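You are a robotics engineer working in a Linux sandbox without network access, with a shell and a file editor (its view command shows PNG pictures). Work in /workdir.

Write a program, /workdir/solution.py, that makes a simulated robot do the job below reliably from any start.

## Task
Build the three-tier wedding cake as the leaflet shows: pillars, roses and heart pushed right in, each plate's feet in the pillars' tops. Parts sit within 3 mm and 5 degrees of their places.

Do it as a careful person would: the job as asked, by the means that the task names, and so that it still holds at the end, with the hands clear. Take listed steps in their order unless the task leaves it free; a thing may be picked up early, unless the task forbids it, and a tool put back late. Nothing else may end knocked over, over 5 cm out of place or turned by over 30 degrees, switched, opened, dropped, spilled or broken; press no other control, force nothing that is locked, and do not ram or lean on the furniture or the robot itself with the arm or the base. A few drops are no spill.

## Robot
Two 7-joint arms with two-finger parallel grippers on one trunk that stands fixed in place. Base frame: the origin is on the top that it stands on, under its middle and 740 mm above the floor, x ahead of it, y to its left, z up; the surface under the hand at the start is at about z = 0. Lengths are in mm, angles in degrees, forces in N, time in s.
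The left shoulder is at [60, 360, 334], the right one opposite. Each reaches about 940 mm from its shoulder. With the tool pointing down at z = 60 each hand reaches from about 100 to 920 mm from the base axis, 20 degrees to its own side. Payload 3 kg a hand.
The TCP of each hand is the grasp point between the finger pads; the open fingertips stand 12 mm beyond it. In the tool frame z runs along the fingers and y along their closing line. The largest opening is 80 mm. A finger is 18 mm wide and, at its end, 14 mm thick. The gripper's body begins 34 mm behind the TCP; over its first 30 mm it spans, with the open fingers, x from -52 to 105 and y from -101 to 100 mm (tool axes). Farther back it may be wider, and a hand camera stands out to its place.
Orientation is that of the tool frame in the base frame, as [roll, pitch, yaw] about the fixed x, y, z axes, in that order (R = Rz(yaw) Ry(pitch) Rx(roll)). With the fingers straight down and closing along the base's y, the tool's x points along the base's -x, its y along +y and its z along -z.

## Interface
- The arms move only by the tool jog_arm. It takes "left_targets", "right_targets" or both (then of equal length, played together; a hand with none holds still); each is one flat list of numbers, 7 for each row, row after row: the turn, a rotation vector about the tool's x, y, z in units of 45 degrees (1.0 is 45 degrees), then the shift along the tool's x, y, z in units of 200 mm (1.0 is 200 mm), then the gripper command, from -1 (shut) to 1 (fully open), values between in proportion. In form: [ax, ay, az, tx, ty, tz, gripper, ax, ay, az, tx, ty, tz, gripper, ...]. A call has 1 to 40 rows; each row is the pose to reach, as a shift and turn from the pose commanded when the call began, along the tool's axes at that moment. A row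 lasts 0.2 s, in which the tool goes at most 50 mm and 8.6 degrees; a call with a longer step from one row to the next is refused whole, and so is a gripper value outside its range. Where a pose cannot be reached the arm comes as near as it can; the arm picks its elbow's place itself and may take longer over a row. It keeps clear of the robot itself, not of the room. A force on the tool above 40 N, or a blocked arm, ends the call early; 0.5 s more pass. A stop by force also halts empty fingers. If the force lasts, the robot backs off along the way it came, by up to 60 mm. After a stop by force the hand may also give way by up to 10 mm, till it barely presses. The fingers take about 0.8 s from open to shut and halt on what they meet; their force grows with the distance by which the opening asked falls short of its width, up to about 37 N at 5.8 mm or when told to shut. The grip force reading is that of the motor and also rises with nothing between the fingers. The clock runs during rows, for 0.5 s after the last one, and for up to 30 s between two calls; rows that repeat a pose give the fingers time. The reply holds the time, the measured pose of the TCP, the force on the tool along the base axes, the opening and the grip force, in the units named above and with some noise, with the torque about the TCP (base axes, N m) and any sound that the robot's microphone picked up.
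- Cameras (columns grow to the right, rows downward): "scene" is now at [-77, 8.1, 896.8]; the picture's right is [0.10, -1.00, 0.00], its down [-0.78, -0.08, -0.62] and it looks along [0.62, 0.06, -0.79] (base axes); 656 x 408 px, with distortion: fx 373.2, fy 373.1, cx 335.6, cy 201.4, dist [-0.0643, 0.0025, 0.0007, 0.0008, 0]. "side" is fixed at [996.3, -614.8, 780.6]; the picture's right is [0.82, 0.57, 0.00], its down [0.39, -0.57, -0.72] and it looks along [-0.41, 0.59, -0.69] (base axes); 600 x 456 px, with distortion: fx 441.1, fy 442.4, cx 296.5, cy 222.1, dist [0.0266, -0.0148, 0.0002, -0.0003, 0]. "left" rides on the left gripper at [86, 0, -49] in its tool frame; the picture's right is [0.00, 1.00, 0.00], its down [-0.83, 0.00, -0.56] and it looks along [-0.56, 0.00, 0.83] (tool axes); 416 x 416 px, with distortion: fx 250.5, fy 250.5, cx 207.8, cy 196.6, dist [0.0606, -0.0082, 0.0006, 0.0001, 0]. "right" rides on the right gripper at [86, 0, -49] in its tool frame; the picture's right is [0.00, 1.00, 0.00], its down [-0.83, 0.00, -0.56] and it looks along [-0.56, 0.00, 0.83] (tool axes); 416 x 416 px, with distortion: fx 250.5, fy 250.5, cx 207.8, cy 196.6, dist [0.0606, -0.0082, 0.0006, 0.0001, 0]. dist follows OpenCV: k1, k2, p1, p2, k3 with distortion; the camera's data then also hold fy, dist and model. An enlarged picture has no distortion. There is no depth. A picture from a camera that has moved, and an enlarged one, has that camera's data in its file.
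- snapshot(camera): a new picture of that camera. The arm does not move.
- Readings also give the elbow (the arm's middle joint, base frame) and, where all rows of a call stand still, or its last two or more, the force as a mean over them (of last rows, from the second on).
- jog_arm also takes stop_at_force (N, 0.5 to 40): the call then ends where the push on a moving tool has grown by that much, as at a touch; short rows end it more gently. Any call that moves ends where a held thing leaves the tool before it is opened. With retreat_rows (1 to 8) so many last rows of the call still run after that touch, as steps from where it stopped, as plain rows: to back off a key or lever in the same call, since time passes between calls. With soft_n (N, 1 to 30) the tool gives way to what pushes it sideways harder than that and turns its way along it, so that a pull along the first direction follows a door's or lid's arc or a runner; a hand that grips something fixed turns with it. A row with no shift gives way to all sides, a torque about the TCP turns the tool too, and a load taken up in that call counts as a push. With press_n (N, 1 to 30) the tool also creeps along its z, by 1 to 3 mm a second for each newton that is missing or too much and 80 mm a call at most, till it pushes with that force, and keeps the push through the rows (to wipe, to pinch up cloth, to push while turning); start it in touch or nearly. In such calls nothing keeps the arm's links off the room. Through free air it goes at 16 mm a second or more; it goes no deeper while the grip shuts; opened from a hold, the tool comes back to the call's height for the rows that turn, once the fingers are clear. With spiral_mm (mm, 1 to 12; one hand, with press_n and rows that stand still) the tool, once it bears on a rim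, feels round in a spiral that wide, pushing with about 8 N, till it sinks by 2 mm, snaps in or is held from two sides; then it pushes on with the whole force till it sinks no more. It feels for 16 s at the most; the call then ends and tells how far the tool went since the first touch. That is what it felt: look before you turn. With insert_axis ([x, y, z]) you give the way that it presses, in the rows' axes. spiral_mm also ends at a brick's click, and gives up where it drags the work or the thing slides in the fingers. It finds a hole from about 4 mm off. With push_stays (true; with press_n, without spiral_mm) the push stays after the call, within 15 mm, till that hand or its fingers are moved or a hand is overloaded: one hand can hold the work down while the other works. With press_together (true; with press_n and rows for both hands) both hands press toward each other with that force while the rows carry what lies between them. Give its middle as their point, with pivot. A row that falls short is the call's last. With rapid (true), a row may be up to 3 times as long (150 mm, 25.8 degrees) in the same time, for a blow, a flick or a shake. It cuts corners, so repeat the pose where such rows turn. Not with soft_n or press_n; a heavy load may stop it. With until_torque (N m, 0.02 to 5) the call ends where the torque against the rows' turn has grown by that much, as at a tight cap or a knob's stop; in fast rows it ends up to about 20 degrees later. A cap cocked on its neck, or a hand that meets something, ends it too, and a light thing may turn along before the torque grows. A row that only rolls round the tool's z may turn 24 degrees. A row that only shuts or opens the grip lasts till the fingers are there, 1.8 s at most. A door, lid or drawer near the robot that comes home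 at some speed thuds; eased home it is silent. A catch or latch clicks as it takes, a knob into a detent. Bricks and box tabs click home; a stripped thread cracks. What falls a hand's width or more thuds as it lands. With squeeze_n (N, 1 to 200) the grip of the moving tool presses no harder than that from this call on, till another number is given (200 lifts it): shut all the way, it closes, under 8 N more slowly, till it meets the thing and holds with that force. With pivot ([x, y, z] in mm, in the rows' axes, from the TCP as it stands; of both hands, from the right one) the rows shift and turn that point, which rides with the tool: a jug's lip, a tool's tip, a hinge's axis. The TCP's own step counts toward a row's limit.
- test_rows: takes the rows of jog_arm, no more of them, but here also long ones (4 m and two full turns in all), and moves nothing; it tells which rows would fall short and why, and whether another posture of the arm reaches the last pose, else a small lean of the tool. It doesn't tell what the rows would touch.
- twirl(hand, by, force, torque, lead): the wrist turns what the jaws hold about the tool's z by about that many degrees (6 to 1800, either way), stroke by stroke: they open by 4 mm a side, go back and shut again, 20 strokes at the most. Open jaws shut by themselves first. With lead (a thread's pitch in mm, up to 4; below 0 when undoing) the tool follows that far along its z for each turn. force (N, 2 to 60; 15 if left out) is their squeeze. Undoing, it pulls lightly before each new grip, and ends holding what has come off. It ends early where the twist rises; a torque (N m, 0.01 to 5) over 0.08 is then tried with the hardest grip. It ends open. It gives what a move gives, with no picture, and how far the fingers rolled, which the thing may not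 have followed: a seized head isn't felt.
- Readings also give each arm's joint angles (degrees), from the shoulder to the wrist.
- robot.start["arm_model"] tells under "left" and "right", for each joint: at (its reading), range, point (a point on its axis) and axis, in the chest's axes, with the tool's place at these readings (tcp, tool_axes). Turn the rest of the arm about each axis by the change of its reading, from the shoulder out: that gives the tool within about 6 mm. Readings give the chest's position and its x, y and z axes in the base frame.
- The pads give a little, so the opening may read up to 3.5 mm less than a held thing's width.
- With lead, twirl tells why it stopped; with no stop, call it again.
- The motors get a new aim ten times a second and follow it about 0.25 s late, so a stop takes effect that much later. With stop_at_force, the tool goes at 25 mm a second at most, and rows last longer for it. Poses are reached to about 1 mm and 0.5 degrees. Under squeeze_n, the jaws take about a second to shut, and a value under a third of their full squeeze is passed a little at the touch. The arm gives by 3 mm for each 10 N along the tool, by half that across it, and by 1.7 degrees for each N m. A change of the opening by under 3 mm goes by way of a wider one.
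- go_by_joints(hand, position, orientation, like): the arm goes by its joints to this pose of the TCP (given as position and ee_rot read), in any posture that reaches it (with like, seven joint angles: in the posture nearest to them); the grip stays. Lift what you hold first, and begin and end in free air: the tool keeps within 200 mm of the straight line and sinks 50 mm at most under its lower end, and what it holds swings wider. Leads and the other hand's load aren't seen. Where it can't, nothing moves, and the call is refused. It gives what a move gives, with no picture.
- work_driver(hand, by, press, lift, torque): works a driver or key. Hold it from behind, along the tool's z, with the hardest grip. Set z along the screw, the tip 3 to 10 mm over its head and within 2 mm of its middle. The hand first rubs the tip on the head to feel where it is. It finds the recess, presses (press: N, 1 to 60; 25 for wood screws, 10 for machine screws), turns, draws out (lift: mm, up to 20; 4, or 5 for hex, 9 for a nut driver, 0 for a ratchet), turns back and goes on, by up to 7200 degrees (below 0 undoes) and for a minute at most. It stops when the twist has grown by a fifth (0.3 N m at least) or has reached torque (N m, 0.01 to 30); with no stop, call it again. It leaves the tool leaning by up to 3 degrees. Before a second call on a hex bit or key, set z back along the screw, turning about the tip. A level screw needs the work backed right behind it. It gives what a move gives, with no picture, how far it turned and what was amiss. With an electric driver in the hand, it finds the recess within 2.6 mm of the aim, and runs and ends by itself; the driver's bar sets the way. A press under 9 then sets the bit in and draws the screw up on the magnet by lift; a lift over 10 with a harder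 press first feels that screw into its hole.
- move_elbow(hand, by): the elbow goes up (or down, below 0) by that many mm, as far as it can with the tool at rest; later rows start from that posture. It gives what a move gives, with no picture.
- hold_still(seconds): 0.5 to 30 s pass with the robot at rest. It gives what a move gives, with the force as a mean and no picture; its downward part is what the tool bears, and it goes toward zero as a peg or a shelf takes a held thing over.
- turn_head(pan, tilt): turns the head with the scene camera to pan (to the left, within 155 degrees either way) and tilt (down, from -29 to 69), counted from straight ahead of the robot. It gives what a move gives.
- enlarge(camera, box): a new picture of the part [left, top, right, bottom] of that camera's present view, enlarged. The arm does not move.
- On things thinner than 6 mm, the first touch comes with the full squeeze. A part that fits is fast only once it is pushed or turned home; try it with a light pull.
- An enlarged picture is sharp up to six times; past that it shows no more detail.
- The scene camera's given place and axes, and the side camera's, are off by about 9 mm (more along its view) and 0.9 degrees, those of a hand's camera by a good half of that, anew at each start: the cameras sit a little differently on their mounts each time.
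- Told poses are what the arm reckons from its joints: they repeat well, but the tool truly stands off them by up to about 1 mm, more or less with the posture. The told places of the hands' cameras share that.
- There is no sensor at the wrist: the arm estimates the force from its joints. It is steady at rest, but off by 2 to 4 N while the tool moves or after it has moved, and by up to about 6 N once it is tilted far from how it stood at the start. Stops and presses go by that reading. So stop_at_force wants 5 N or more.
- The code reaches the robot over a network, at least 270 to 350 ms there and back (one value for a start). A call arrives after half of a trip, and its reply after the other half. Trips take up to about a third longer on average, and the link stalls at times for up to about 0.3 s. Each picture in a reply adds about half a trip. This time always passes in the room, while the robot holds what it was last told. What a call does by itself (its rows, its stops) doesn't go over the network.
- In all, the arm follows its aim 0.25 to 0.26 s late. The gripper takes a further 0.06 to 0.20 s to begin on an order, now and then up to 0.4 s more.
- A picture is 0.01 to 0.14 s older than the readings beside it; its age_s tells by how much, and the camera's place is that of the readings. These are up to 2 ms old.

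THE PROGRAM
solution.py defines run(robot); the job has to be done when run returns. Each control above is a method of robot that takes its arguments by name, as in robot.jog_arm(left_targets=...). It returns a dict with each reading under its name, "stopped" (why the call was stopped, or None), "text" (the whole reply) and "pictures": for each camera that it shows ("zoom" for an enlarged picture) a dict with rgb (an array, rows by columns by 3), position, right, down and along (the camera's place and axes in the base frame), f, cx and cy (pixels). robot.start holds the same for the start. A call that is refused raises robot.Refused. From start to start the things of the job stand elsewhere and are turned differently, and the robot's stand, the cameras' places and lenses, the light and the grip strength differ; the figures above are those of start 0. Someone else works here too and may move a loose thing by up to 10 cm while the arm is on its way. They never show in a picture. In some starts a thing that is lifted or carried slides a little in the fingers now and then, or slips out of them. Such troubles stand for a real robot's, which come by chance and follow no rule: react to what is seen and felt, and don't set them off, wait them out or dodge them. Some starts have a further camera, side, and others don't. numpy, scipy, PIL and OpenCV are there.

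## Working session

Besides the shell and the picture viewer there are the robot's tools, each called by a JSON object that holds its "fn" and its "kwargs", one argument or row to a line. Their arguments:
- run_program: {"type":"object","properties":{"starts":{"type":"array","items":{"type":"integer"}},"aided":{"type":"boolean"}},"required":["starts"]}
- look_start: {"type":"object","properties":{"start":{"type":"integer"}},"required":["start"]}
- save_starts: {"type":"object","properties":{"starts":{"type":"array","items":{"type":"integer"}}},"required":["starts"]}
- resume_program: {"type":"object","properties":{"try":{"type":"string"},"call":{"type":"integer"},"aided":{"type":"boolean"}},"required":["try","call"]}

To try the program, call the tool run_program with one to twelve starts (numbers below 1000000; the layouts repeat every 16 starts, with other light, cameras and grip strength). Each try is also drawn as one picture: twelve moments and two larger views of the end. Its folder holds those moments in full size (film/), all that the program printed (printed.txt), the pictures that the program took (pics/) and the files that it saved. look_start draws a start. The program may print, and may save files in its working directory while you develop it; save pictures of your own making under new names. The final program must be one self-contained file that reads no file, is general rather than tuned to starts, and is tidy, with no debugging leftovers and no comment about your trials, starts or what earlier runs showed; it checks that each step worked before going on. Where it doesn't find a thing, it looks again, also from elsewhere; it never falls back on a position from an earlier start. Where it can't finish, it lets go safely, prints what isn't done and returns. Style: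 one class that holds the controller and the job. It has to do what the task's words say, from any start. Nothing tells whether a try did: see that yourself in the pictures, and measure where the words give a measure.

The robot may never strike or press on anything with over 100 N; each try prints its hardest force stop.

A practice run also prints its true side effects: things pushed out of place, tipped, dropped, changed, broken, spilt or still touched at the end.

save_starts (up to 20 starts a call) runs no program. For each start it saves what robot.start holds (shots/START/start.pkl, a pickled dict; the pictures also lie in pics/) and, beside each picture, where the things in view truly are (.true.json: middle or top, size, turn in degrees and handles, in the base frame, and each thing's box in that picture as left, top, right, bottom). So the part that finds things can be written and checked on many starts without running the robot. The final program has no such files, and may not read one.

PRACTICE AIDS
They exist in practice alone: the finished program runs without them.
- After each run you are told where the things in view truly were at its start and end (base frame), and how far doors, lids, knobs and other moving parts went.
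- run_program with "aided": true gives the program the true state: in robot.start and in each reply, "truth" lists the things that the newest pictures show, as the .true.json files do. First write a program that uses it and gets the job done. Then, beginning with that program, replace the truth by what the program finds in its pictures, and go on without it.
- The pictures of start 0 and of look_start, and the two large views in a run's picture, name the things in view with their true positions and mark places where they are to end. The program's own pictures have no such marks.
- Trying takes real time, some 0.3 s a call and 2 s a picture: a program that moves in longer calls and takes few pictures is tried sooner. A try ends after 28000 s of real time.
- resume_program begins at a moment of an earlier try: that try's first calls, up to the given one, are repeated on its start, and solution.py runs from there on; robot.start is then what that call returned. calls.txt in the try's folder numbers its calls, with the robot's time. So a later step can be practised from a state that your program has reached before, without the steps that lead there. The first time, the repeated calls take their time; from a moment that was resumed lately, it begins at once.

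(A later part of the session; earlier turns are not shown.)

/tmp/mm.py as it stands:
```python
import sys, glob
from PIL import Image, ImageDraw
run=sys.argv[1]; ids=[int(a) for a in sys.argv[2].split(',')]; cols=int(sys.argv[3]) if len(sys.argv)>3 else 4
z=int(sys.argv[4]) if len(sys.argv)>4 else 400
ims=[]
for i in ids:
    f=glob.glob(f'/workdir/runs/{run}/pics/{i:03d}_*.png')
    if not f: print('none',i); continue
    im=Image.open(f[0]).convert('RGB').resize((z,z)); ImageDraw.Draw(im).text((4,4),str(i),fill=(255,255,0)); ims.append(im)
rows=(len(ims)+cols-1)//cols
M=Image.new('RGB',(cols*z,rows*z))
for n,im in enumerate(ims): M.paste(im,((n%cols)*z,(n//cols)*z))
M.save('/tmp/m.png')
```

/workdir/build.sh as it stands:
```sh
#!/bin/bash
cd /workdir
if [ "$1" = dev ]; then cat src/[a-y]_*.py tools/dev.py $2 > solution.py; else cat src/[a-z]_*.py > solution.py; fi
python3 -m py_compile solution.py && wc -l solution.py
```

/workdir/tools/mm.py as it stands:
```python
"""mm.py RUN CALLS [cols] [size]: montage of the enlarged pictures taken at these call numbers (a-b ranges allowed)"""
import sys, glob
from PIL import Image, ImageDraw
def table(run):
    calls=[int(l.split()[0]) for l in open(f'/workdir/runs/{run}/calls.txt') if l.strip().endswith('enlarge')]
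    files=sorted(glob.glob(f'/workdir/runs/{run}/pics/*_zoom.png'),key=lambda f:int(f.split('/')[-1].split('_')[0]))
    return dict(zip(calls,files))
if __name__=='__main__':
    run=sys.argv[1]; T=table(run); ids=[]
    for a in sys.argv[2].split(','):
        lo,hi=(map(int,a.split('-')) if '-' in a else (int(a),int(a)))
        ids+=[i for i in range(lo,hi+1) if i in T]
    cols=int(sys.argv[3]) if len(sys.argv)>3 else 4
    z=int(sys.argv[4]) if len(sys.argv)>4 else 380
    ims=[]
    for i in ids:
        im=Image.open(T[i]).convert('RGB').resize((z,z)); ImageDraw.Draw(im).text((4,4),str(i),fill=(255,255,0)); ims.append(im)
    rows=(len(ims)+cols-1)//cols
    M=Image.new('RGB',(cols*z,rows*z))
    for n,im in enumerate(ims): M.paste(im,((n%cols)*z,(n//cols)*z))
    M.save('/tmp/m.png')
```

```bash
cd /workdir && ./build.sh; grep "ADD\|SETBACK" runs/046_start5012/trace.txt | cut -c1-130 | head -40; n=$(grep -n "def cradle" solution.py | cut -d: -f1); sed -n "$((n-1)),$((n+121))p" solution.py
```

```text
1803 solution.py
364/0 #0 ADD tall pillar [639.2 141.6  52. ] t0.0 y0.0 placed
400/44 #16 ADD tall pillar [ 629.6 -328.9   13.5] t91.0 y-102.0 
409/58 #22 ADD tall pillar [ 630.8 -327.8   15.4] t91.9 y-102.0 
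461/135 #44 ADD tall pillar [ 636.9 -378.4   13.9] t91.5 y-79.5 
476/148 #50 ADD tall pillar [ 637.1 -377.8   15.4] t91.8 y-79.4 
507/196 #68 ADD tall pillar [ 582.6 -443.6   13.2] t90.7 y-55.9 
525/211 #74 ADD tall pillar [ 583.2 -444.2   17. ] t93.0 y-55.8 
595/310 #98 ADD tall pillar [ 583.4 -443.7   15.3] t92.3 y-56.1 
605/324 #104 ADD tall pillar [ 583.8 -444.3   15.9] t91.9 y-56.6 
659/404 #126 ADD tall pillar [ 578.7 -480.9   -0.2] t44.1 y75.7 
672/415 #130 ADD tall pillar [ 578.7 -469.9   17.4] t93.0 y-44.7 
742/512 #154 ADD tall pillar [ 578.8 -469.7   15.8] t92.1 y-44.8 
752/525 #160 ADD tall pillar [ 581.4 -469.3   15.2] t91.6 y-45.4 
826/626 #185 ADD tall pillar [ 581.1 -469.2   15.3] t91.9 y-45.4 
836/639 #191 ADD tall pillar [ 581.8 -467.7   14.8] t91.6 y-45.9 
894/730 #213 ADD tall pillar [ 505.6 -426.2   13.5] t91.0 y-66.1 
912/745 #219 ADD tall pillar [ 506.  -426.6   15.6] t91.7 y-66.6 
    @staticmethod
    def cradle(pose, hold, out):
        """The tool's pose when the sides of its open fingers stand out mm off the rim of the middle tier's plate.

        hold gives the side that they come from, their lean, the depth beyond the TCP at which the rim touches
        them, and a spin of 180 if the camera is to be on the inside.
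        """
        reach = np.sqrt(MIDDLE.plate ** 2 - (CRADLE_GAP / 2) ** 2) + out
        rim = pose @ frame(yaw=hold.side) @ frame((reach, 0, 2 - MIDDLE.height), 180, -hold.lean)
        return rim @ DOWN @ frame((9, 0, -hold.depth), hold.spin)

    def best_cradle(self, tier, stages):
        """The best options, by hand, for both hands to hold the middle tier between them through these stages."""
        pairs, depth = [], max(1, 13.5 + MIDDLE.height - tier.pose[2, 3])
        for lean, bearing, spins in product(LEANS, range(0, 360, 6), ((0, 0), (180, 0), (0, 180))):
            if -25 < wrap(bearing + heading(tier.pose[:3, 0]) - 90) + 90 < 205:
                pairs.append([])
                for hand, side, spin in zip(HANDS, (bearing, bearing + 180), spins):
                    hold = SimpleNamespace(side=side, lean=lean, depth=depth, spin=spin)
                    hold.path = [self.cradle(pose, hold, out) for pose, out in stages]
                    strain = max(abs(self.roll(hand, hold.path[1]) + 45) - 110, 0)
                    hold.cost = (LEANS[0] - lean) ** 2 + spin / 5 + strain
                    pairs[-1].append(hold)
        solids, least, best = self.obstacles(tier), np.inf, None
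        for pair in sorted(pairs, key=lambda pair: pair[0].cost + pair[1].cost):
            if pair[0].cost + pair[1].cost >= least:
                break
            plans = [self.plan(hand, [option], solids, CRADLE_GAP, 12, True) for hand, option in zip(HANDS, pair)]
            for (i, left), (j, right) in product(*map(enumerate, plans)):
                ways = [[hold.way[int(n)] for n in np.linspace(0, len(hold.way) - 1, 10)] for hold in (left, right)]
                room = min(self.clearance(self.limbs("left", one), self.arm_solids("right", two, 0), enough=70)
                           for one, two in zip(*ways))
                cost = left.cost + right.cost + (70 - room) ** 2 / 40 + 20 * (bool(i) + bool(j))
                if room > 15 and cost < least:
                    least, best = cost, {"left": left, "right": right}
        return best

    def sag(self, hand, pose):
        """How far below a pose the cradled middle tier hangs at three spots of the pink ribbon on one hand's side."""
        view = self.photo(hand, self.centre(MIDDLE, pose), 240)
        facing, heights, sags = heading(view.pose[:3, 3] - pose[:3, 3]), np.arange(-68, -25, 0.25), []
        for turn in -20, 0, 20:
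            spots = carry(frame(pose[:3, 3], facing + turn), lattice([60], range(-6, 7, 2), heights))
            colours = np.log(self.sample(view.rgb, self.project(view, spots)) + 4)
            red = (colours[:, 0] - colours[:, 1]).reshape(-1, len(heights)).mean(0)
            band = np.convolve(red - np.median(red), np.full(45, 1 / 45), "same")
            sags.append(RIBBON - heights[band.argmax()] if band.max() > 0.15 else np.inf)
        return sags

    def mount_middle(self, sort):
        """Carries the middle tier by the rim of its plate, pressed lightly between both hands, onto the pillars."""
        tier = self.waiting_tier(sort)
        if self.check_tier(tier):
            return
        found, seat = tier.pose, self.tier_seat(sort)
        start = frame(carry(found, [-sort.height * UP])[0] + sort.height * UP, heading(found[:3, 0]))
        lifted, over = moved(start, (seat[2, 3] + HOVER - start[2, 3]) * UP), moved(seat, HOVER * UP)
        raised, low, across = moved(start, (FOOT + 2) * UP), moved(seat, (FOOT + 1) * UP), glide(lifted, over)
        stages = [(moved(start, 90 * UP), CLEAR), (moved(start, 40 * UP), CLEAR), (start, CLEAR), (start, SNUG)]
        stages += [(pose, SNUG) for pose in [lifted] + across[5::6] + [over, low]]
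        pair = self.best_cradle(tier, stages + [(low, CLEAR), (moved(low, 90 * UP), CLEAR)])
        if pair is None:
            raise Setback("the hands cannot get at the middle tier from both sides")
        snug = SNUG - min(self.slips + max(25 - pair["left"].lean, 0) / 3, 2.5)

        def both(poses, out=snug, **options):
            paths = {hand: [self.cradle(pose, hold, out) for pose in poses] for hand, hold in pair.items()}
            return self.jog(paths, **options)

        def sags(pose):
            return np.array([self.sag(hand, pose) for hand, hold in pair.items() if not hold.spin])

        def squeeze(pose, out=snug):
            return both([pose], 1, step=3) and both([pose], out / 2, step=0.4) and both([pose], out, step=0.2)

        def loosen(pose):
            """Opens slowly, so that the tier stays in the middle while it springs back and slides down."""
            both([pose], 1, step=0.25)
            both([pose], CLEAR, step=2)

        def leave(pose):
            both([moved(pose, 90 * UP)], CLEAR, step=20)

        def give_up(pose, reason):
            self.slips += 1
            loosen(pose)
            leave(pose)
            raise Setback(reason)

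        self.park("right")
        for hand in HANDS:
            self.arms[hand].gap = CRADLE_GAP
            self.travel(hand, pair[hand].path[0], pair[hand].way[0])
        self.refit(tier, [self.photo(hand, self.centre(sort, start), 240) for hand in HANDS])
        if apart(tier.pose, found)[0] > 3:
            raise Setback("the middle tier was moved")
        if not (both([moved(start, 30 * UP)], CLEAR) and both([start], CLEAR, step=5, stop_at_force=8)):
            leave(start)
            raise Setback("the hands met something beside the middle tier")
        if not (squeeze(start) and both(glide(start, raised), rest=10)) or np.abs(sags(raised)).mean(1).max() > 4.5:
            give_up(raised, "the middle tier did not come up between the hands")
        self.forget(tier)
        self.leave_riser(tier)
        if not both(glide(raised, lifted) + across):
            both([lifted], step=15, turn=2)
            back = raised if np.median(sags(lifted)) < 9 else lifted
            both([back], step=5, stop_at_force=6)
            give_up(back, "the middle tier could not be carried to the cake")
        sag = np.median(sags(over))
        if sag > 12:
            give_up(over, "the middle tier slipped from between the hands")
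        low = moved(low, max(sag, 0) * UP)
        both(glide(over, low), rest=2)
        loosen(low)
        for out in -2, -4, SNUG:
            if np.abs(sags(seat)).max() < 1.8:
                break
            low = moved(seat, 3 * UP)
            squeeze(low, out)
            loosen(low)
        leave(low)
        self.confirm(sort)
```

```bash
cd /workdir && awk '/CRADLE/{p=1} p&&/TAKE/{exit} p' runs/039_start9065/trace.txt | grep -v "photo\|park" | cut -c1-150 | grep -n "" | awk 'NR<=75'
```

```text
1:347/475 #191 CRADLE [(27, 0, 46, 12), (27, 0, -133, 12)]
2:355/482 #192   . jog l 5 [519.1 468.9 189.5] t152.9 y46.6 lag [0.63 0.31] F [-1.2  0.7  2.5] gap 59.80 0.00 
3:356/484 #193   . jog l 3 [519.3 468.8 124.7] t153.0 y46.7 lag [0.25 0.27] F [-1.7  1.1  0.5] gap 59.80 0.00 
4:364/493 #194   . jog r 34 [393.2 335.1 190. ] t153.0 y-133.2 lag [0.89 0.23] F [-0.2  1.5 -1.1] gap 59.60 0.20 
5:366/495 #195   . go_ r 0 [394.4 335.  190.2] t153.0 y-133.5 lag [0.39 0.31] F [ 0.4  2.1 -0.3] gap 59.60 0.00 
6:368/496 #196   . jog r 3 [394.4 335.6 125. ] t153.0 y-133.5 lag [0.72 0.32] F [0.6 2.5 0. ] gap 59.60 0.20 
7:368/498 #198  fit 61 refit middle tier [82, 83] q 0.51 [456.9 401.9  95. ] t0.0 y172.8 d [0.2 0.1 0. ] a0.0
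8:370/500 #199   . jog l 3 [519.5 468.5  64.1] t153.0 y46.6 lag [0.71 0.29] F [-1.8  0.8  1.9] gap 59.80 0.10 
9:370/500 #199   . jog r 3 [394.  335.1  64.5] t153.0 y-133.5 lag [0.32 0.32] F [ 0.7  2.3 -0.1] gap 59.60 0.10 
10:373/502 #200   . jog l 8 [518.9 468.7  34.5] t153.0 y46.7 lag [0.53 0.27] F [-1.6  1.8  1.3] gap 59.80 0.20 
11:373/502 #200   . jog r 8 [394.2 334.9  35. ] t153.0 y-133.4 lag [0.26 0.22] F [ 0.6  1.3 -0.5] gap 59.60 0.00 
12:375/504 #201   . jog l 5 [512.9 462.3  34.7] t153.0 y46.7 lag [0.41 0.27] F [0.2 3.1 1.1] gap 59.80 0.20 
13:375/504 #201   . jog r 5 [400.1 341.5  35. ] t152.8 y-133.4 lag [0.26 0.3 ] F [0.1 1.6 0.9] gap 59.60 0.10 
14:378/510 #202   . jog l 14 [511.3 460.8  35.3] t153.2 y46.9 lag [2.93 0.38] F [4.1 7.6 1.1] gap 60.10 0.50 
15:378/510 #202   . jog r 14 [402.1 344.3  34.6] t152.8 y-133.4 lag [1.81 0.3 ] F [-4.4 -3.4  0.8] gap 59.80 0.70 
16:384/519 #203   . jog l 22 [509.7 458.9  36. ] t153.2 y47.1 lag [4.54 0.43] F [ 6.   9.  -0.1] gap 60.30 0.50 
17:384/519 #203   . jog r 22 [404.7 346.   34.2] t152.8 y-133.8 lag [2.78 0.64] F [-5.6 -5.7 -0.4] gap 59.80 0.70 
18:388/526 #204   . jog l 18 [507.4 456.2  43.4] t153.2 y46.8 lag [0.93 0.35] F [ 0.8  4.  -0.8] gap 60.10 0.70 
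19:388/526 #204   . jog r 18 [405.5 347.4  42.5] t153.1 y-133.4 lag [1.73 0.24] F [-2.  -0.3 -1.8] gap 59.80 0.40 
20:388/527 #205  sag left 7.0/7.5/7.2 [([459.0, 405.0, 66.0], 2)]
21:388/528 #206  sag right 3.0/2.8/2.5 [([459.0, 405.0, 66.0], 2)]
22:397/540 #207   . jog l 38 [512.4 461.6  44.1] t153.0 y46.7 lag [0.93 0.27] F [-1.8  1.9  2.6] gap 59.80 0.40 
23:397/540 #207   . jog r 38 [400.5 342.1  44.1] t153.0 y-133.4 lag [0.68 0.22] F [-0.2  2.4 -1.5] gap 59.60 0.10 
24:399/544 #208   . jog l 6 [518.7 469.1  43.5] t153.0 y46.7 lag [0.87 0.27] F [-1.2  0.4  1.6] gap 59.80 0.00 
25:399/544 #208   . jog r 6 [394.4 335.3  43.6] t153.0 y-133.4 lag [0.48 0.22] F [-0.2  1.8 -1.2] gap 59.60 0.10 
26:401/546 #209   . jog l 6 [518.6 468.8 133.7] t153.0 y46.7 lag [0.77 0.27] F [-1.1  1.   1.4] gap 59.80 0.00 
27:401/546 #209   . jog r 6 [394.6 335.1 134.2] t153.0 y-133.5 lag [0.67 0.32] F [0.8 3.  0.3] gap 59.60 0.00 
28:401/546 #209 SETBACK the middle tier did not come up between the hands
29:401/546 #209 RECOVER
30:411/556 #210   . jog r 40 [ 514.2 -418.2  441.2] t177.9 y-153.7 lag [0.48 0.22] F [-0.1 -0.5  0.6] gap 59.60 0.00 
31:418/562 #211   . jog r 30 [471.4 307.1 245. ] t169.3 y-79.9 lag [0.8  0.08] F [ 0.1  1.4 -0.7] gap 59.60 0.10 
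32:420/563 #212   . go_ r 0 [470.9 307.1 244.4] t169.6 y-79.9 lag [0.49 0.37] F [-1.   1.1 -1.8] gap 59.60 0.10 
33:429/572 #214   . jog r 36 [ 339.3 -529.9  419.7] t180.0 y-179.9 lag [0.75 0.1 ] F [-0.3  1.5 -0.6] gap 59.60 0.00 
34:430/573 #215   . go_ r 0 [ 339.8 -530.1  420. ] t180.0 y-179.8 lag [0.22 0.2 ] F [-0.4  1.  -0.6] gap 59.60 0.00 
35:433/575 #216   . jog l 9 [476.  455.1 257.8] t179.6 y70.0 lag [1.18 0.19] F [-0.1 -1.  -0.5] gap 59.80 0.00 
36:433/576 #217  measure right [453.5 405.1  95. ] t0.0 y46.3
37:433/576 #217  measure left [453.5 405.3  95. ] t0.0 y46.0
38:433/577 #217  measure right [453.5 405.1  95. ] t0.0 y46.3
39:433/577 #217  measure left [453.5 405.3  95. ] t0.0 y46.0
40:433/577 #217  fit 62 locate middle tier [86, 87] q 0.76 [453.4 405.5  94.7] t0.4 y166.2 d [-0.1  0.3 -0.3] a0.4
41:433/577 #217  located [453.5 405.2  95. ] t0.0 y166.2
42:433/579 #217 CRADLE [(30, 0, 52, 12), (30, 0, -127, 12)]
43:438/582 #218   . jog l 6 [508.6 477.1 190. ] t149.9 y52.2 lag [0.98 0.1 ] F [-1.2  1.4  1.4] gap 59.80 0.10 
44:439/583 #219   . jog l 3 [509.3 477.7 124.3] t149.9 y52.3 lag [0.39 0.16] F [-0.9  0.7  0.5] gap 59.80 0.20 
45:447/589 #220   . jog r 35 [397.1 333.2 189.4] t150.0 y-128.0 lag [0.69 0.15] F [ 0.   1.9 -0.1] gap 59.60 0.00 
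46:449/592 #221   . go_ r 0 [397.2 333.  189.8] t150.0 y-128.0 lag [0.31 0.15] F [ 1.1  2.4 -1.6] gap 59.60 0.00 
47:451/593 #222   . jog r 3 [397.9 333.1 124.1] t150.0 y-128.0 lag [0.52 0.17] F [ 1.3  2.  -0.4] gap 59.60 0.00 
48:451/595 #224  fit 63 refit middle tier [88, 89] q 0.54 [453.9 405.4  95. ] t0.0 y166.2 d [0.4 0.2 0. ] a0.0
49:453/597 #225   . jog l 3 [509.2 477.5  63.6] t149.9 y52.3 lag [0.83 0.16] F [-1.   1.2  0.4] gap 59.80 0.00 
50:453/597 #225   . jog r 3 [397.7 333.4  64.9] t150.0 y-127.9 lag [0.7  0.07] F [ 0.3  2.2 -2.2] gap 59.60 0.10 
51:456/598 #226   . jog l 8 [509.2 477.2  34.8] t150.0 y52.3 lag [0.6  0.13] F [-1.3  1.4  1.3] gap 59.80 0.10 
52:456/598 #226   . jog r 8 [397.6 332.8  34. ] t150.0 y-127.9 lag [0.46 0.07] F [ 0.7  2.8 -1. ] gap 59.60 0.00 
53:457/600 #227   . jog l 4 [503.4 470.2  33.8] t150.0 y52.3 lag [0.83 0.13] F [-0.9  2.4  1.3] gap 59.80 0.40 
54:457/600 #227   . jog r 4 [403.  340.   34.4] t150.0 y-127.9 lag [0.17 0.07] F [ 1.   3.1 -1.1] gap 59.60 0.00 
55:461/606 #228   . jog l 15 [500.9 467.9  33.9] t150.1 y52.3 lag [2.02 0.16] F [1.5 4.8 1.2] gap 60.10 0.50 
56:461/606 #228   . jog r 15 [405.3 343.3  33.6] t150.1 y-128.0 lag [1.76 0.2 ] F [-1.3 -0.2 -0.7] gap 59.80 0.10 
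57:467/614 #229   . jog l 24 [498.7 465.   34.4] t150.2 y52.4 lag [2.73 0.3 ] F [ 1.4  6.1 -0.3] gap 60.10 0.60 
58:467/614 #229   . jog r 24 [408.3 346.5  33.8] t150.1 y-128.0 lag [1.84 0.2 ] F [-3.2 -2.5 -1.1] gap 59.80 0.30 
59:471/620 #230   . jog l 18 [498.1 463.3  42.7] t150.0 y52.3 lag [1.14 0.12] F [ 1.1  4.5 -1.6] gap 60.10 0.10 
60:471/620 #230   . jog r 18 [408.9 347.2  42. ] t150.2 y-128.0 lag [1.61 0.31] F [-1.3 -0.9 -1.9] gap 59.60 0.10 
61:471/622 #231  sag left 2.0/2.2/2.2 [([453.0, 405.0, 69.0], 0)]
62:471/624 #232  sag right 1.8/1.5/1.2 [([453.0, 405.0, 69.0], 0)]
63:481/637 #233   . jog l 40 [642.2 222.4 170.8] t150.0 y65.6 lag [2.23 0.25] F [-0.9  7.1  0. ] gap 60.10 0.30 
64:481/637 #233   . jog r 40 [583.   86.5 171.4] t150.2 y-114.6 lag [1.76 0.4 ] F [-1.8 -2.2 -1.3] gap 59.60 0.20 
65:482/640 #234   . jog l 3 [644.7 217.2 171.3] t150.1 y66.0 lag [1.47 0.24] F [-0.2  4.8 -0.8] gap 60.10 0.70 
66:482/640 #234   . jog r 3 [586.   81.8 170.7] t150.2 y-114.3 lag [1.78 0.36] F [-1.1 -0.9 -1.3] gap 59.80 0.30 
67:482/642 #235  sag left 1.2/1.5/1.5 [([615.0, 150.0, 198.0], 0)]
68:482/643 #236  sag right 0.8/0.8/0.5 [([615.0, 150.0, 198.0], 0)]
69:486/649 #237   . jog l 11 [644.4 217.  154.8] t150.0 y66.0 lag [1.43 0.22] F [-0.1  4.   0.1] gap 60.10 0.50 
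70:486/649 #237   . jog r 11 [586.2  82.1 154.9] t150.2 y-114.3 lag [1.45 0.36] F [-1.5  0.5 -0.8] gap 59.80 0.50 
71:495/662 #238   . jog l 40 [648.2 225.1 154.6] t150.0 y65.9 lag [1.   0.29] F [-1.1  1.8 -0.2] gap 59.80 0.10 
72:495/662 #238   . jog r 40 [581.7  75.3 154.8] t150.2 y-114.2 lag [0.98 0.29] F [-0.1  2.5 -1. ] gap 59.60 0.30 
73:496/664 #239   . jog l 2 [648.3 225.1 154.7] t150.0 y65.9 lag [0.87 0.29] F [-0.5  1.9 -0.9] gap 59.80 0.20 
74:496/664 #239   . jog r 2 [581.8  74.1 155.6] t150.2 y-114.2 lag [0.35 0.29] F [-0.4  2.5 -1.3] gap 59.60 0.90 
75:498/669 #240   . jog l 6 [651.9 233.  155. ] t150.0 y65.9 lag [0.68 0.29] F [-0.9  1.2  0.7] gap 59.80 0.00 
```

```bash
cd /workdir && ./build.sh && cp solution.py keep/final_v4.py && rm -rf keep/src_v4 && cp -r src keep/src_v4 && awk 'length>120' solution.py; grep -n "truth\|open(\|pickle" solution.py; python3 -m pyflakes solution.py 2>/dev/null; diff keep/final_v3.py solution.py | grep '^>' | cut -c1-140 | head -70
```

```text
1803 solution.py
> PAD, PAD_MIDDLE = lattice((-9, 9), [0], (-5, 12.3)), 3.6
>     more = {"faces": [], "grips": [], "leanings": [], "count": 1, "sure": 0.3, "slender": 5, "round": False, "peg": 0,
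>             **more}
> def grips_across(height, width, opening, spins, leans=(0, 15, 30, 42, 52, 62, 75, 90), cost=0, final=True, top=np.inf):
>     """Grips across a part's axis at this height, or lower if the pads would reach over top, at various leans from it.
>     grips = []
>     for spin, depth, lean in product(spins, (PAD_MIDDLE, 8), sorted({*leans, *np.negative(leans)})):
>         tool = frame((0, 0, 0), spin, lean) @ DOWN @ frame((0, 0, -depth))
>         grips.append(SimpleNamespace(tool=moved(tool, min(height, top - carry(tool, PAD)[:, 2].max()) * UP),
>                                      width=width, opening=opening, family=(lean, depth, width) if final else None,
>                                      cost=cost + 0.6 * min(abs(lean), 90) + 4 * (depth - PAD_MIDDLE)))
>     return grips
>     """A part with a peg: it stands in its block or on its tip, or it lies with its tip at a height and a slope.
> 
>     After a fall it may also lean on something, with one end on the table.
>     """
>     leanings = [frame((0, 0, -carry(frame(roll=slope), np.concatenate(pieces))[:, 2].min()), yaw, 0, slope)
>                 for slope, yaw in product((48, 68, 112), range(0, 360, 12))]
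>     return kind(name, colour, pieces, solids, stances, peg=peg, leanings=leanings, **more)
>     grips = grips_across(height - 23, 17.5, 33, SPINS, top=height - 11)
>     def guesses(self, sort, view, levels, stances):
>         for level, stance in product(levels, stances if len(pixels) else []):
>     def search(self, sort, view, count, levels, stances):
>         for pose in self.guesses(sort, view, levels, stances):
>         self.things.append(SimpleNamespace(kind=sort, pose=pose, placed=placed, studied=placed, doubtful=False))
>     def take_stock(self, view, sorts, levels, thorough):
>         """Drops the loose things that a picture shows to be gone, then adds the missing ones that it shows.
> 
>         A thorough search also takes in parts that lean, and what it finds is doubtful until seen from other sides.
>         """
>             hits = self.search(sort, view, self.missing(sort), levels if sort.peg else (0,), sort.stances)
>             hits += self.search(sort, view, 1, (0,), sort.leanings) if thorough else []
>                         self.add(sort, pose).doubtful = thorough
>         again = bool(self.overviews)
>             self.take_stock(view, sorts, (0, 12, BLOCK_HEIGHT, *tops) if number > 2 else (0,), again or number > 2)
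>                 self.study_strays()
>                 if not any(map(self.missing, sorts)):
>                     break
>         self.study_strays()
> 
>     def study_strays(self):
>         """Takes a closer look at every new part that is doubtful or does not stand in a block."""
>             outside = all(distance(solid, part.pose[None, :3, 3])[0] > -5 for solid in blocks)
>             if part.doubtful or outside or tilt(part.pose) > 1:
>         """Makes out, from two sides, whether a part is there, how it rests and what is next to it."""
>         starts, best = [part.pose], (sort.sure, None)
>         for levels, stances, count in ({0, level if level > 8 else 0}, sort.stances, 5), ((0,), sort.leanings, 3):
>             hits = [hit for view in views for hit in self.search(sort, view, 1, levels, stances)]
>             starts += [pose for pose, _ in sorted(hits, key=lambda hit: -hit[1])[:count]]
>         for pose in starts:
```

{"fn": "run_program", "kwargs": {
  "starts": [200000,200002,200004,200008,200010,200014],
  "aided": false
}}

```text
start 200000: the program ran to its end; ended at 789 s after 383 calls; force stops 0; side effects: none; picture: runs/047_start200000/film.png
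truly, at the start (base frame, mm): middle cake tier middle [502.0, 390.0, 62.0], turned 110.0 degrees; top cake tier middle [517.0, -131.0, 57.0], turned 102.0 degrees; heart topper middle [696.0, 487.0, 60.0], turned 92.0 degrees; tall white pillar middle [733.0, -332.0, 13.0], turned -105.0 degrees; short gold pillar middle [807.0, -311.0, 37.0], turned -36.0 degrees; sugar rose middle [701.0, 295.0, 47.0], turned 92.0 degrees; tall white pillar middle [722.0, -202.0, 56.0], turned 82.0 degrees; short gold pillar middle [782.0, -211.0, 53.0], turned 82.0 degrees; sugar rose middle [699.0, 359.0, 47.0], turned 92.0 degrees; tall white pillar middle [731.0, -140.0, 56.0], turned 82.0 degrees; short gold pillar middle [790.0, -148.0, 53.0], turned 82.0 degrees; sugar rose middle [697.0, 423.0, 47.0], turned 92.0 degrees; bottom cake tier middle [615.0, 100.0, 44.0], turned 90.0 degrees; wide wooden riser middle [502.0, 390.0, 18.0], turned 110.0 degrees; flower block middle [698.0, 391.0, 22.0], turned 92.0 degrees; narrow wooden riser middle [517.0, -131.0, 18.0], turned 102.0 degrees
truly, at the end (base frame, mm): middle cake tier middle [615.0, 100.0, 174.0], turned 91.0 degrees; top cake tier middle [615.0, 100.0, 273.0], turned 91.0 degrees; heart topper middle [615.0, 100.0, 317.0], turned 90.0 degrees; tall white pillar middle [567.0, 99.0, 100.0], turned 75.0 degrees; short gold pillar middle [583.0, 99.0, 216.0], turned -5.0 degrees; sugar rose middle [575.0, 32.0, 91.0], turned 68.0 degrees; tall white pillar middle [639.0, 141.0, 100.0], turned 112.0 degrees; short gold pillar middle [630.0, 128.0, 216.0], turned 113.0 degrees; sugar rose middle [575.0, 168.0, 91.0], turned 62.0 degrees; tall white pillar middle [639.0, 59.0, 100.0], turned 112.0 degrees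; short gold pillar middle [631.0, 73.0, 216.0], turned 99.0 degrees; sugar rose middle [694.0, 100.0, 91.0], turned 77.0 degrees
The cake is built.

start 200002: the program ran to its end; ended at 848 s after 409 calls; force stops 0; side effects: none; picture: runs/047_start200002/film.png
truly, at the start (base frame, mm): middle cake tier middle [496.0, 309.0, 62.0], turned 96.0 degrees; top cake tier middle [524.0, -167.0, 57.0], turned 97.0 degrees; heart topper middle [739.0, 470.0, 60.0], turned 102.0 degrees; tall white pillar middle [750.0, -355.0, 13.0], turned 62.0 degrees; short gold pillar middle [721.0, -273.0, 53.0], turned 69.0 degrees; sugar rose middle [779.0, 282.0, 47.0], turned 102.0 degrees; tall white pillar middle [687.0, -193.0, 56.0], turned 69.0 degrees; short gold pillar middle [743.0, -214.0, 53.0], turned 69.0 degrees; sugar rose middle [766.0, 345.0, 47.0], turned 102.0 degrees; tall white pillar middle [709.0, -134.0, 56.0], turned 69.0 degrees; short gold pillar middle [765.0, -155.0, 53.0], turned 69.0 degrees; sugar rose middle [753.0, 408.0, 47.0], turned 102.0 degrees; bottom cake tier middle [615.0, 50.0, 44.0], turned 90.0 degrees; wide wooden riser middle [496.0, 309.0, 18.0], turned 96.0 degrees; wedding cake leaflet middle [340.0, -152.0, 133.0], turned 92.0 degrees; flower block middle [759.0, 376.0, 22.0], turned 102.0 degrees
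truly, at the end (base frame, mm): middle cake tier middle [615.0, 50.0, 174.0], turned 91.0 degrees; top cake tier middle [616.0, 51.0, 273.0], turned 91.0 degrees; heart topper middle [615.0, 51.0, 317.0], turned 90.0 degrees; tall white pillar middle [567.0, 50.0, 100.0], turned 88.0 degrees; short gold pillar middle [631.0, 79.0, 216.0], turned 87.0 degrees; sugar rose middle [575.0, 118.0, 91.0], turned 87.0 degrees; tall white pillar middle [638.0, 91.0, 100.0], turned 99.0 degrees; short gold pillar middle [584.0, 50.0, 216.0], turned 71.0 degrees; sugar rose middle [576.0, -19.0, 91.0], turned 57.0 degrees; tall white pillar middle [640.0, 9.0, 100.0], turned 79.0 degrees; short gold pillar middle [632.0, 23.0, 216.0], turned 100.0 degrees; sugar rose middle [694.0, 50.0, 91.0], turned 87.0 degrees
Setback: the tall pillar does not sit in its place
The cake is built.

start 200004: the program ran to its end; ended at 822 s after 398 calls; force stops 0; side effects: none; picture: runs/047_start200004/film.png
truly, at the start (base frame, mm): middle cake tier middle [519.0, 349.0, 62.0], turned 124.0 degrees; top cake tier middle [578.0, -197.0, 57.0], turned 90.0 degrees; heart topper middle [701.0, 541.0, 60.0], turned 98.0 degrees; tall white pillar middle [738.0, -289.0, 13.0], turned 91.0 degrees; short gold pillar middle [787.0, -323.0, 37.0], turned 114.0 degrees; sugar rose middle [727.0, 351.0, 47.0], turned 98.0 degrees; tall white pillar middle [727.0, -162.0, 56.0], turned 103.0 degrees; short gold pillar middle [785.0, -149.0, 53.0], turned 103.0 degrees; sugar rose middle [719.0, 414.0, 47.0], turned 98.0 degrees; tall white pillar middle [713.0, -101.0, 56.0], turned 103.0 degrees; short gold pillar middle [772.0, -88.0, 53.0], turned 103.0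 degrees; sugar rose middle [710.0, 478.0, 47.0], turned 98.0 degrees; narrow wooden riser middle [578.0, -197.0, 18.0], turned 90.0 degrees; wedding cake leaflet middle [362.0, -259.0, 133.0], turned 91.0 degrees; pillar block middle [756.0, -156.0, 22.0], turned 103.0 degrees; bottom cake tier middle [615.0, 100.0, 44.0], turned 90.0 degrees
truly, at the end (base frame, mm): middle cake tier middle [615.0, 100.0, 174.0], turned 89.0 degrees; top cake tier middle [615.0, 100.0, 273.0], turned 89.0 degrees; heart topper middle [615.0, 100.0, 317.0], turned 90.0 degrees; tall white pillar middle [567.0, 100.0, 100.0], turned 122.0 degrees; short gold pillar middle [584.0, 100.0, 216.0], turned 114.0 degrees; sugar rose middle [575.0, 32.0, 91.0], turned 68.0 degrees; tall white pillar middle [639.0, 58.0, 100.0], turned 133.0 degrees; short gold pillar middle [632.0, 128.0, 216.0], turned 132.0 degrees; sugar rose middle [694.0, 100.0, 91.0], turned 93.0 degrees; tall white pillar middle [639.0, 142.0, 100.0], turned 117.0 degrees; short gold pillar middle [630.0, 72.0, 216.0], turned 102.0 degrees; sugar rose middle [575.0, 168.0, 91.0], turned 76.0 degrees; wedding cake leaflet middle [362.0, -259.0, 133.0], turned 91.0 degrees
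The cake is built.

start 200008: the program ran to its end; ended at 888 s after 418 calls; force stops 0; side effects: none; picture: runs/047_start200008/film.png
truly, at the start (base frame, mm): middle cake tier middle [496.0, 347.0, 62.0], turned 116.0 degrees; top cake tier middle [513.0, -114.0, 57.0], turned 81.0 degrees; heart topper middle [731.0, 495.0, 60.0], turned 87.0 degrees; tall white pillar middle [671.0, -212.0, 56.0], turned 76.0 degrees; short gold pillar middle [736.0, -294.0, 37.0], turned 123.0 degrees; sugar rose middle [722.0, 303.0, 47.0], turned 87.0 degrees; tall white pillar middle [686.0, -151.0, 56.0], turned 76.0 degrees; short gold pillar middle [744.0, -166.0, 53.0], turned 76.0 degrees; sugar rose middle [725.0, 367.0, 47.0], turned 87.0 degrees; tall white pillar middle [702.0, -90.0, 56.0], turned 76.0 degrees; short gold pillar middle [734.0, 23.0, 13.0], turned 161.0 degrees; sugar rose middle [728.0, 431.0, 47.0], turned 87.0 degrees; bottom cake tier middle [615.0, 100.0, 44.0], turned 90.0 degrees; wide wooden riser middle [496.0, 347.0, 18.0], turned 116.0 degrees; flower block middle [727.0, 399.0, 22.0], turned 87.0 degrees
truly, at the end (base frame, mm): middle cake tier middle [616.0, 99.0, 174.0], turned 91.0 degrees; top cake tier middle [616.0, 100.0, 273.0], turned 90.0 degrees; heart topper middle [615.0, 100.0, 317.0], turned 90.0 degrees; tall white pillar middle [640.0, 142.0, 100.0], turned 104.0 degrees; short gold pillar middle [632.0, 72.0, 216.0], turned 153.0 degrees; sugar rose middle [694.0, 100.0, 91.0], turned 73.0 degrees; tall white pillar middle [639.0, 58.0, 100.0], turned 93.0 degrees; short gold pillar middle [631.0, 127.0, 216.0], turned 91.0 degrees; sugar rose middle [576.0, 169.0, 91.0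], turned 58.0 degrees; tall white pillar middle [567.0, 100.0, 100.0], turned 91.0 degrees; short gold pillar middle [584.0, 100.0, 216.0], turned -30.0 degrees; sugar rose middle [576.0, 31.0, 91.0], turned 42.0 degrees
The cake is built.

start 200010: the program ran to its end; ended at 906 s after 435 calls; force stops 0; side effects: none; picture: runs/047_start200010/film.png
truly, at the start (base frame, mm): middle cake tier middle [537.0, 271.0, 62.0], turned 93.0 degrees; top cake tier middle [581.0, -233.0, 57.0], turned 95.0 degrees; heart topper middle [753.0, 420.0, 60.0], turned 81.0 degrees; tall white pillar middle [730.0, -295.0, 56.0], turned 95.0 degrees; short gold pillar middle [790.0, -290.0, 53.0], turned 95.0 degrees; sugar rose middle [724.0, 230.0, 47.0], turned 81.0 degrees; tall white pillar middle [724.0, -232.0, 56.0], turned 95.0 degrees; short gold pillar middle [784.0, -227.0, 53.0], turned 95.0 degrees; sugar rose middle [734.0, 293.0, 47.0], turned 81.0 degrees; tall white pillar middle [667.0, -140.0, 13.0], turned -73.0 degrees; short gold pillar middle [731.0, -117.0, 37.0], turned 156.0 degrees; sugar rose middle [743.0, 356.0, 47.0], turned 81.0 degrees; wedding cake leaflet middle [354.0, -341.0, 133.0], turned 100.0 degrees; narrow wooden riser middle [581.0, -233.0, 18.0], turned 95.0 degrees; bottom cake tier middle [615.0, 50.0, 44.0], turned 90.0 degrees; flower block middle [739.0, 325.0, 22.0], turned 81.0 degrees
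truly, at the end (base frame, mm): middle cake tier middle [615.0, 50.0, 174.0], turned 88.0 degrees; top cake tier middle [615.0, 51.0, 273.0], turned 88.0 degrees; heart topper middle [616.0, 51.0, 317.0], turned 90.0 degrees; tall white pillar middle [639.0, 91.0, 100.0], turned 140.0 degrees; short gold pillar middle [632.0, 77.0, 216.0], turned 124.0 degrees; sugar rose middle [576.0, 119.0, 91.0], turned 66.0 degrees; tall white pillar middle [638.0, 9.0, 100.0], turned 125.0 degrees; short gold pillar middle [629.0, 22.0, 216.0], turned 123.0 degrees; sugar rose middle [576.0, -19.0, 91.0], turned 41.0 degrees; tall white pillar middle [567.0, 51.0, 100.0], turned 4.0 degrees; short gold pillar middle [583.0, 51.0, 216.0], turned -130.0 degrees; sugar rose middle [694.0, 50.0, 91.0], turned 66.0 degrees; wedding cake leaflet middle [354.0, -341.0, 133.0], turned 100.0 degrees
Setback: the tall pillar did not come up in the fingers
The cake is built.

start 200014: the program ran to its end; ended at 967 s after 446 calls; force stops 0; side effects: none; picture: runs/047_start200014/film.png
truly, at the start (base frame, mm): middle cake tier middle [551.0, 288.0, 62.0], turned 108.0 degrees; top cake tier middle [559.0, -233.0, 57.0], turned 93.0 degrees; heart topper middle [709.0, 430.0, 60.0], turned 99.0 degrees; tall white pillar middle [741.0, -316.0, 56.0], turned 123.0 degrees; short gold pillar middle [747.0, -372.0, 13.0], turned -25.0 degrees; sugar rose middle [739.0, 240.0, 47.0], turned 99.0 degrees; tall white pillar middle [705.0, -220.0, 56.0], turned 110.0 degrees; short gold pillar middle [761.0, -199.0, 53.0], turned 110.0 degrees; sugar rose middle [729.0, 304.0, 47.0], turned 99.0 degrees; tall white pillar middle [580.0, -130.0, 13.0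], turned -138.0 degrees; short gold pillar middle [677.0, -78.0, 18.0], turned -164.0 degrees; sugar rose middle [719.0, 367.0, 47.0], turned 99.0 degrees; narrow wooden riser middle [559.0, -233.0, 18.0], turned 93.0 degrees; pillar block middle [733.0, -209.0, 22.0], turned 110.0 degrees; bottom cake tier middle [615.0, 50.0, 44.0], turned 90.0 degrees; wedding cake leaflet middle [331.0, -134.0, 133.0], turned 104.0 degrees
truly, at the end (base frame, mm): middle cake tier middle [616.0, 50.0, 174.0], turned 89.0 degrees; top cake tier middle [615.0, 50.0, 273.0], turned 89.0 degrees; heart topper middle [616.0, 50.0, 317.0], turned 90.0 degrees; tall white pillar middle [639.0, 9.0, 100.0], turned 154.0 degrees; short gold pillar middle [583.0, 51.0, 216.0], turned 130.0 degrees; sugar rose middle [575.0, 119.0, 91.0], turned 84.0 degrees; tall white pillar middle [639.0, 92.0, 100.0], turned 143.0 degrees; short gold pillar middle [632.0, 78.0, 216.0], turned 123.0 degrees; sugar rose middle [576.0, -18.0, 91.0], turned 69.0 degrees; tall white pillar middle [567.0, 50.0, 100.0], turned 90.0 degrees; short gold pillar middle [631.0, 23.0, 216.0], turned -152.0 degrees; sugar rose middle [694.0, 50.0, 91.0], turned 84.0 degrees
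Setback: there is no room to take the tall pillar this way
The cake is built.
```

```bash
cd /workdir; for r in 047_start200002 047_start200010; do echo $r; sed -n 150,262p runs/$r/calls.txt | awk '{printf "%s%s ", $1, substr($4,1,1)} END{print ""}'; done; PYTHONPATH=$PYTHONPATH:tools python3 tools/mm.py 047_start200002 196-240 8 240; cp /tmp/m.png /tmp/m1.png;  PYTHONPATH=$PYTHONPATH:tools python3 tools/mm.py 047_start200010 180-235 8 240
```

```text
047_start200002
150j 151e 152j 153e 154j 155j 156j 157h 158j 159j 160j 161j 162e 163e 164j 165e 166e 167j 168j 169j 170e 171e 172j 173e 174j 175e 176j 177j 178j 179h 180j 181j 182j 183j 184e 185e 186j 187e 188e 189j 190j 191j 192e 193e 194j 195j 196e 197j 198e 199j 200j 201j 202h 203j 204j 205j 206j 207j 208j 209j 210j 211e 212j 213j 214e 215j 216g 217j 218e 219j 220e 221j 222j 223j 224h 225j 226j 227j 228j 229j 230e 231e 232j 233e 234e 235j 236j 237j 238e 239e 240j 241g 242j 243g 244e 245j 246g 247j 248e 249j 250j 251j 252g 253j 254e 255e 256j 257j 258j 259j 260j 261j 262e 
047_start200010
150j 151g 152j 153e 154j 155e 156j 157j 158j 159h 160j 161j 162j 163j 164e 165e 166j 167e 168e 169j 170j 171j 172e 173e 174j 175e 176j 177e 178j 179j 180j 181h 182j 183j 184j 185j 186e 187e 188j 189e 190e 191j 192j 193j 194e 195e 196j 197j 198e 199j 200e 201j 202j 203j 204h 205j 206h 207j 208j 209j 210e 211j 212j 213e 214j 215g 216j 217e 218e 219j 220j 221e 222j 223j 224e 225j 226j 227e 228j 229e 230j 231j 232j 233h 234j 235j 236j 237j 238j 239j 240j 241j 242j 243e 244j 245g 246j 247e 248j 249j 250e 251j 252e 253j 254j 255j 256h 257j 258j 259j 260j 261e 262e 
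```

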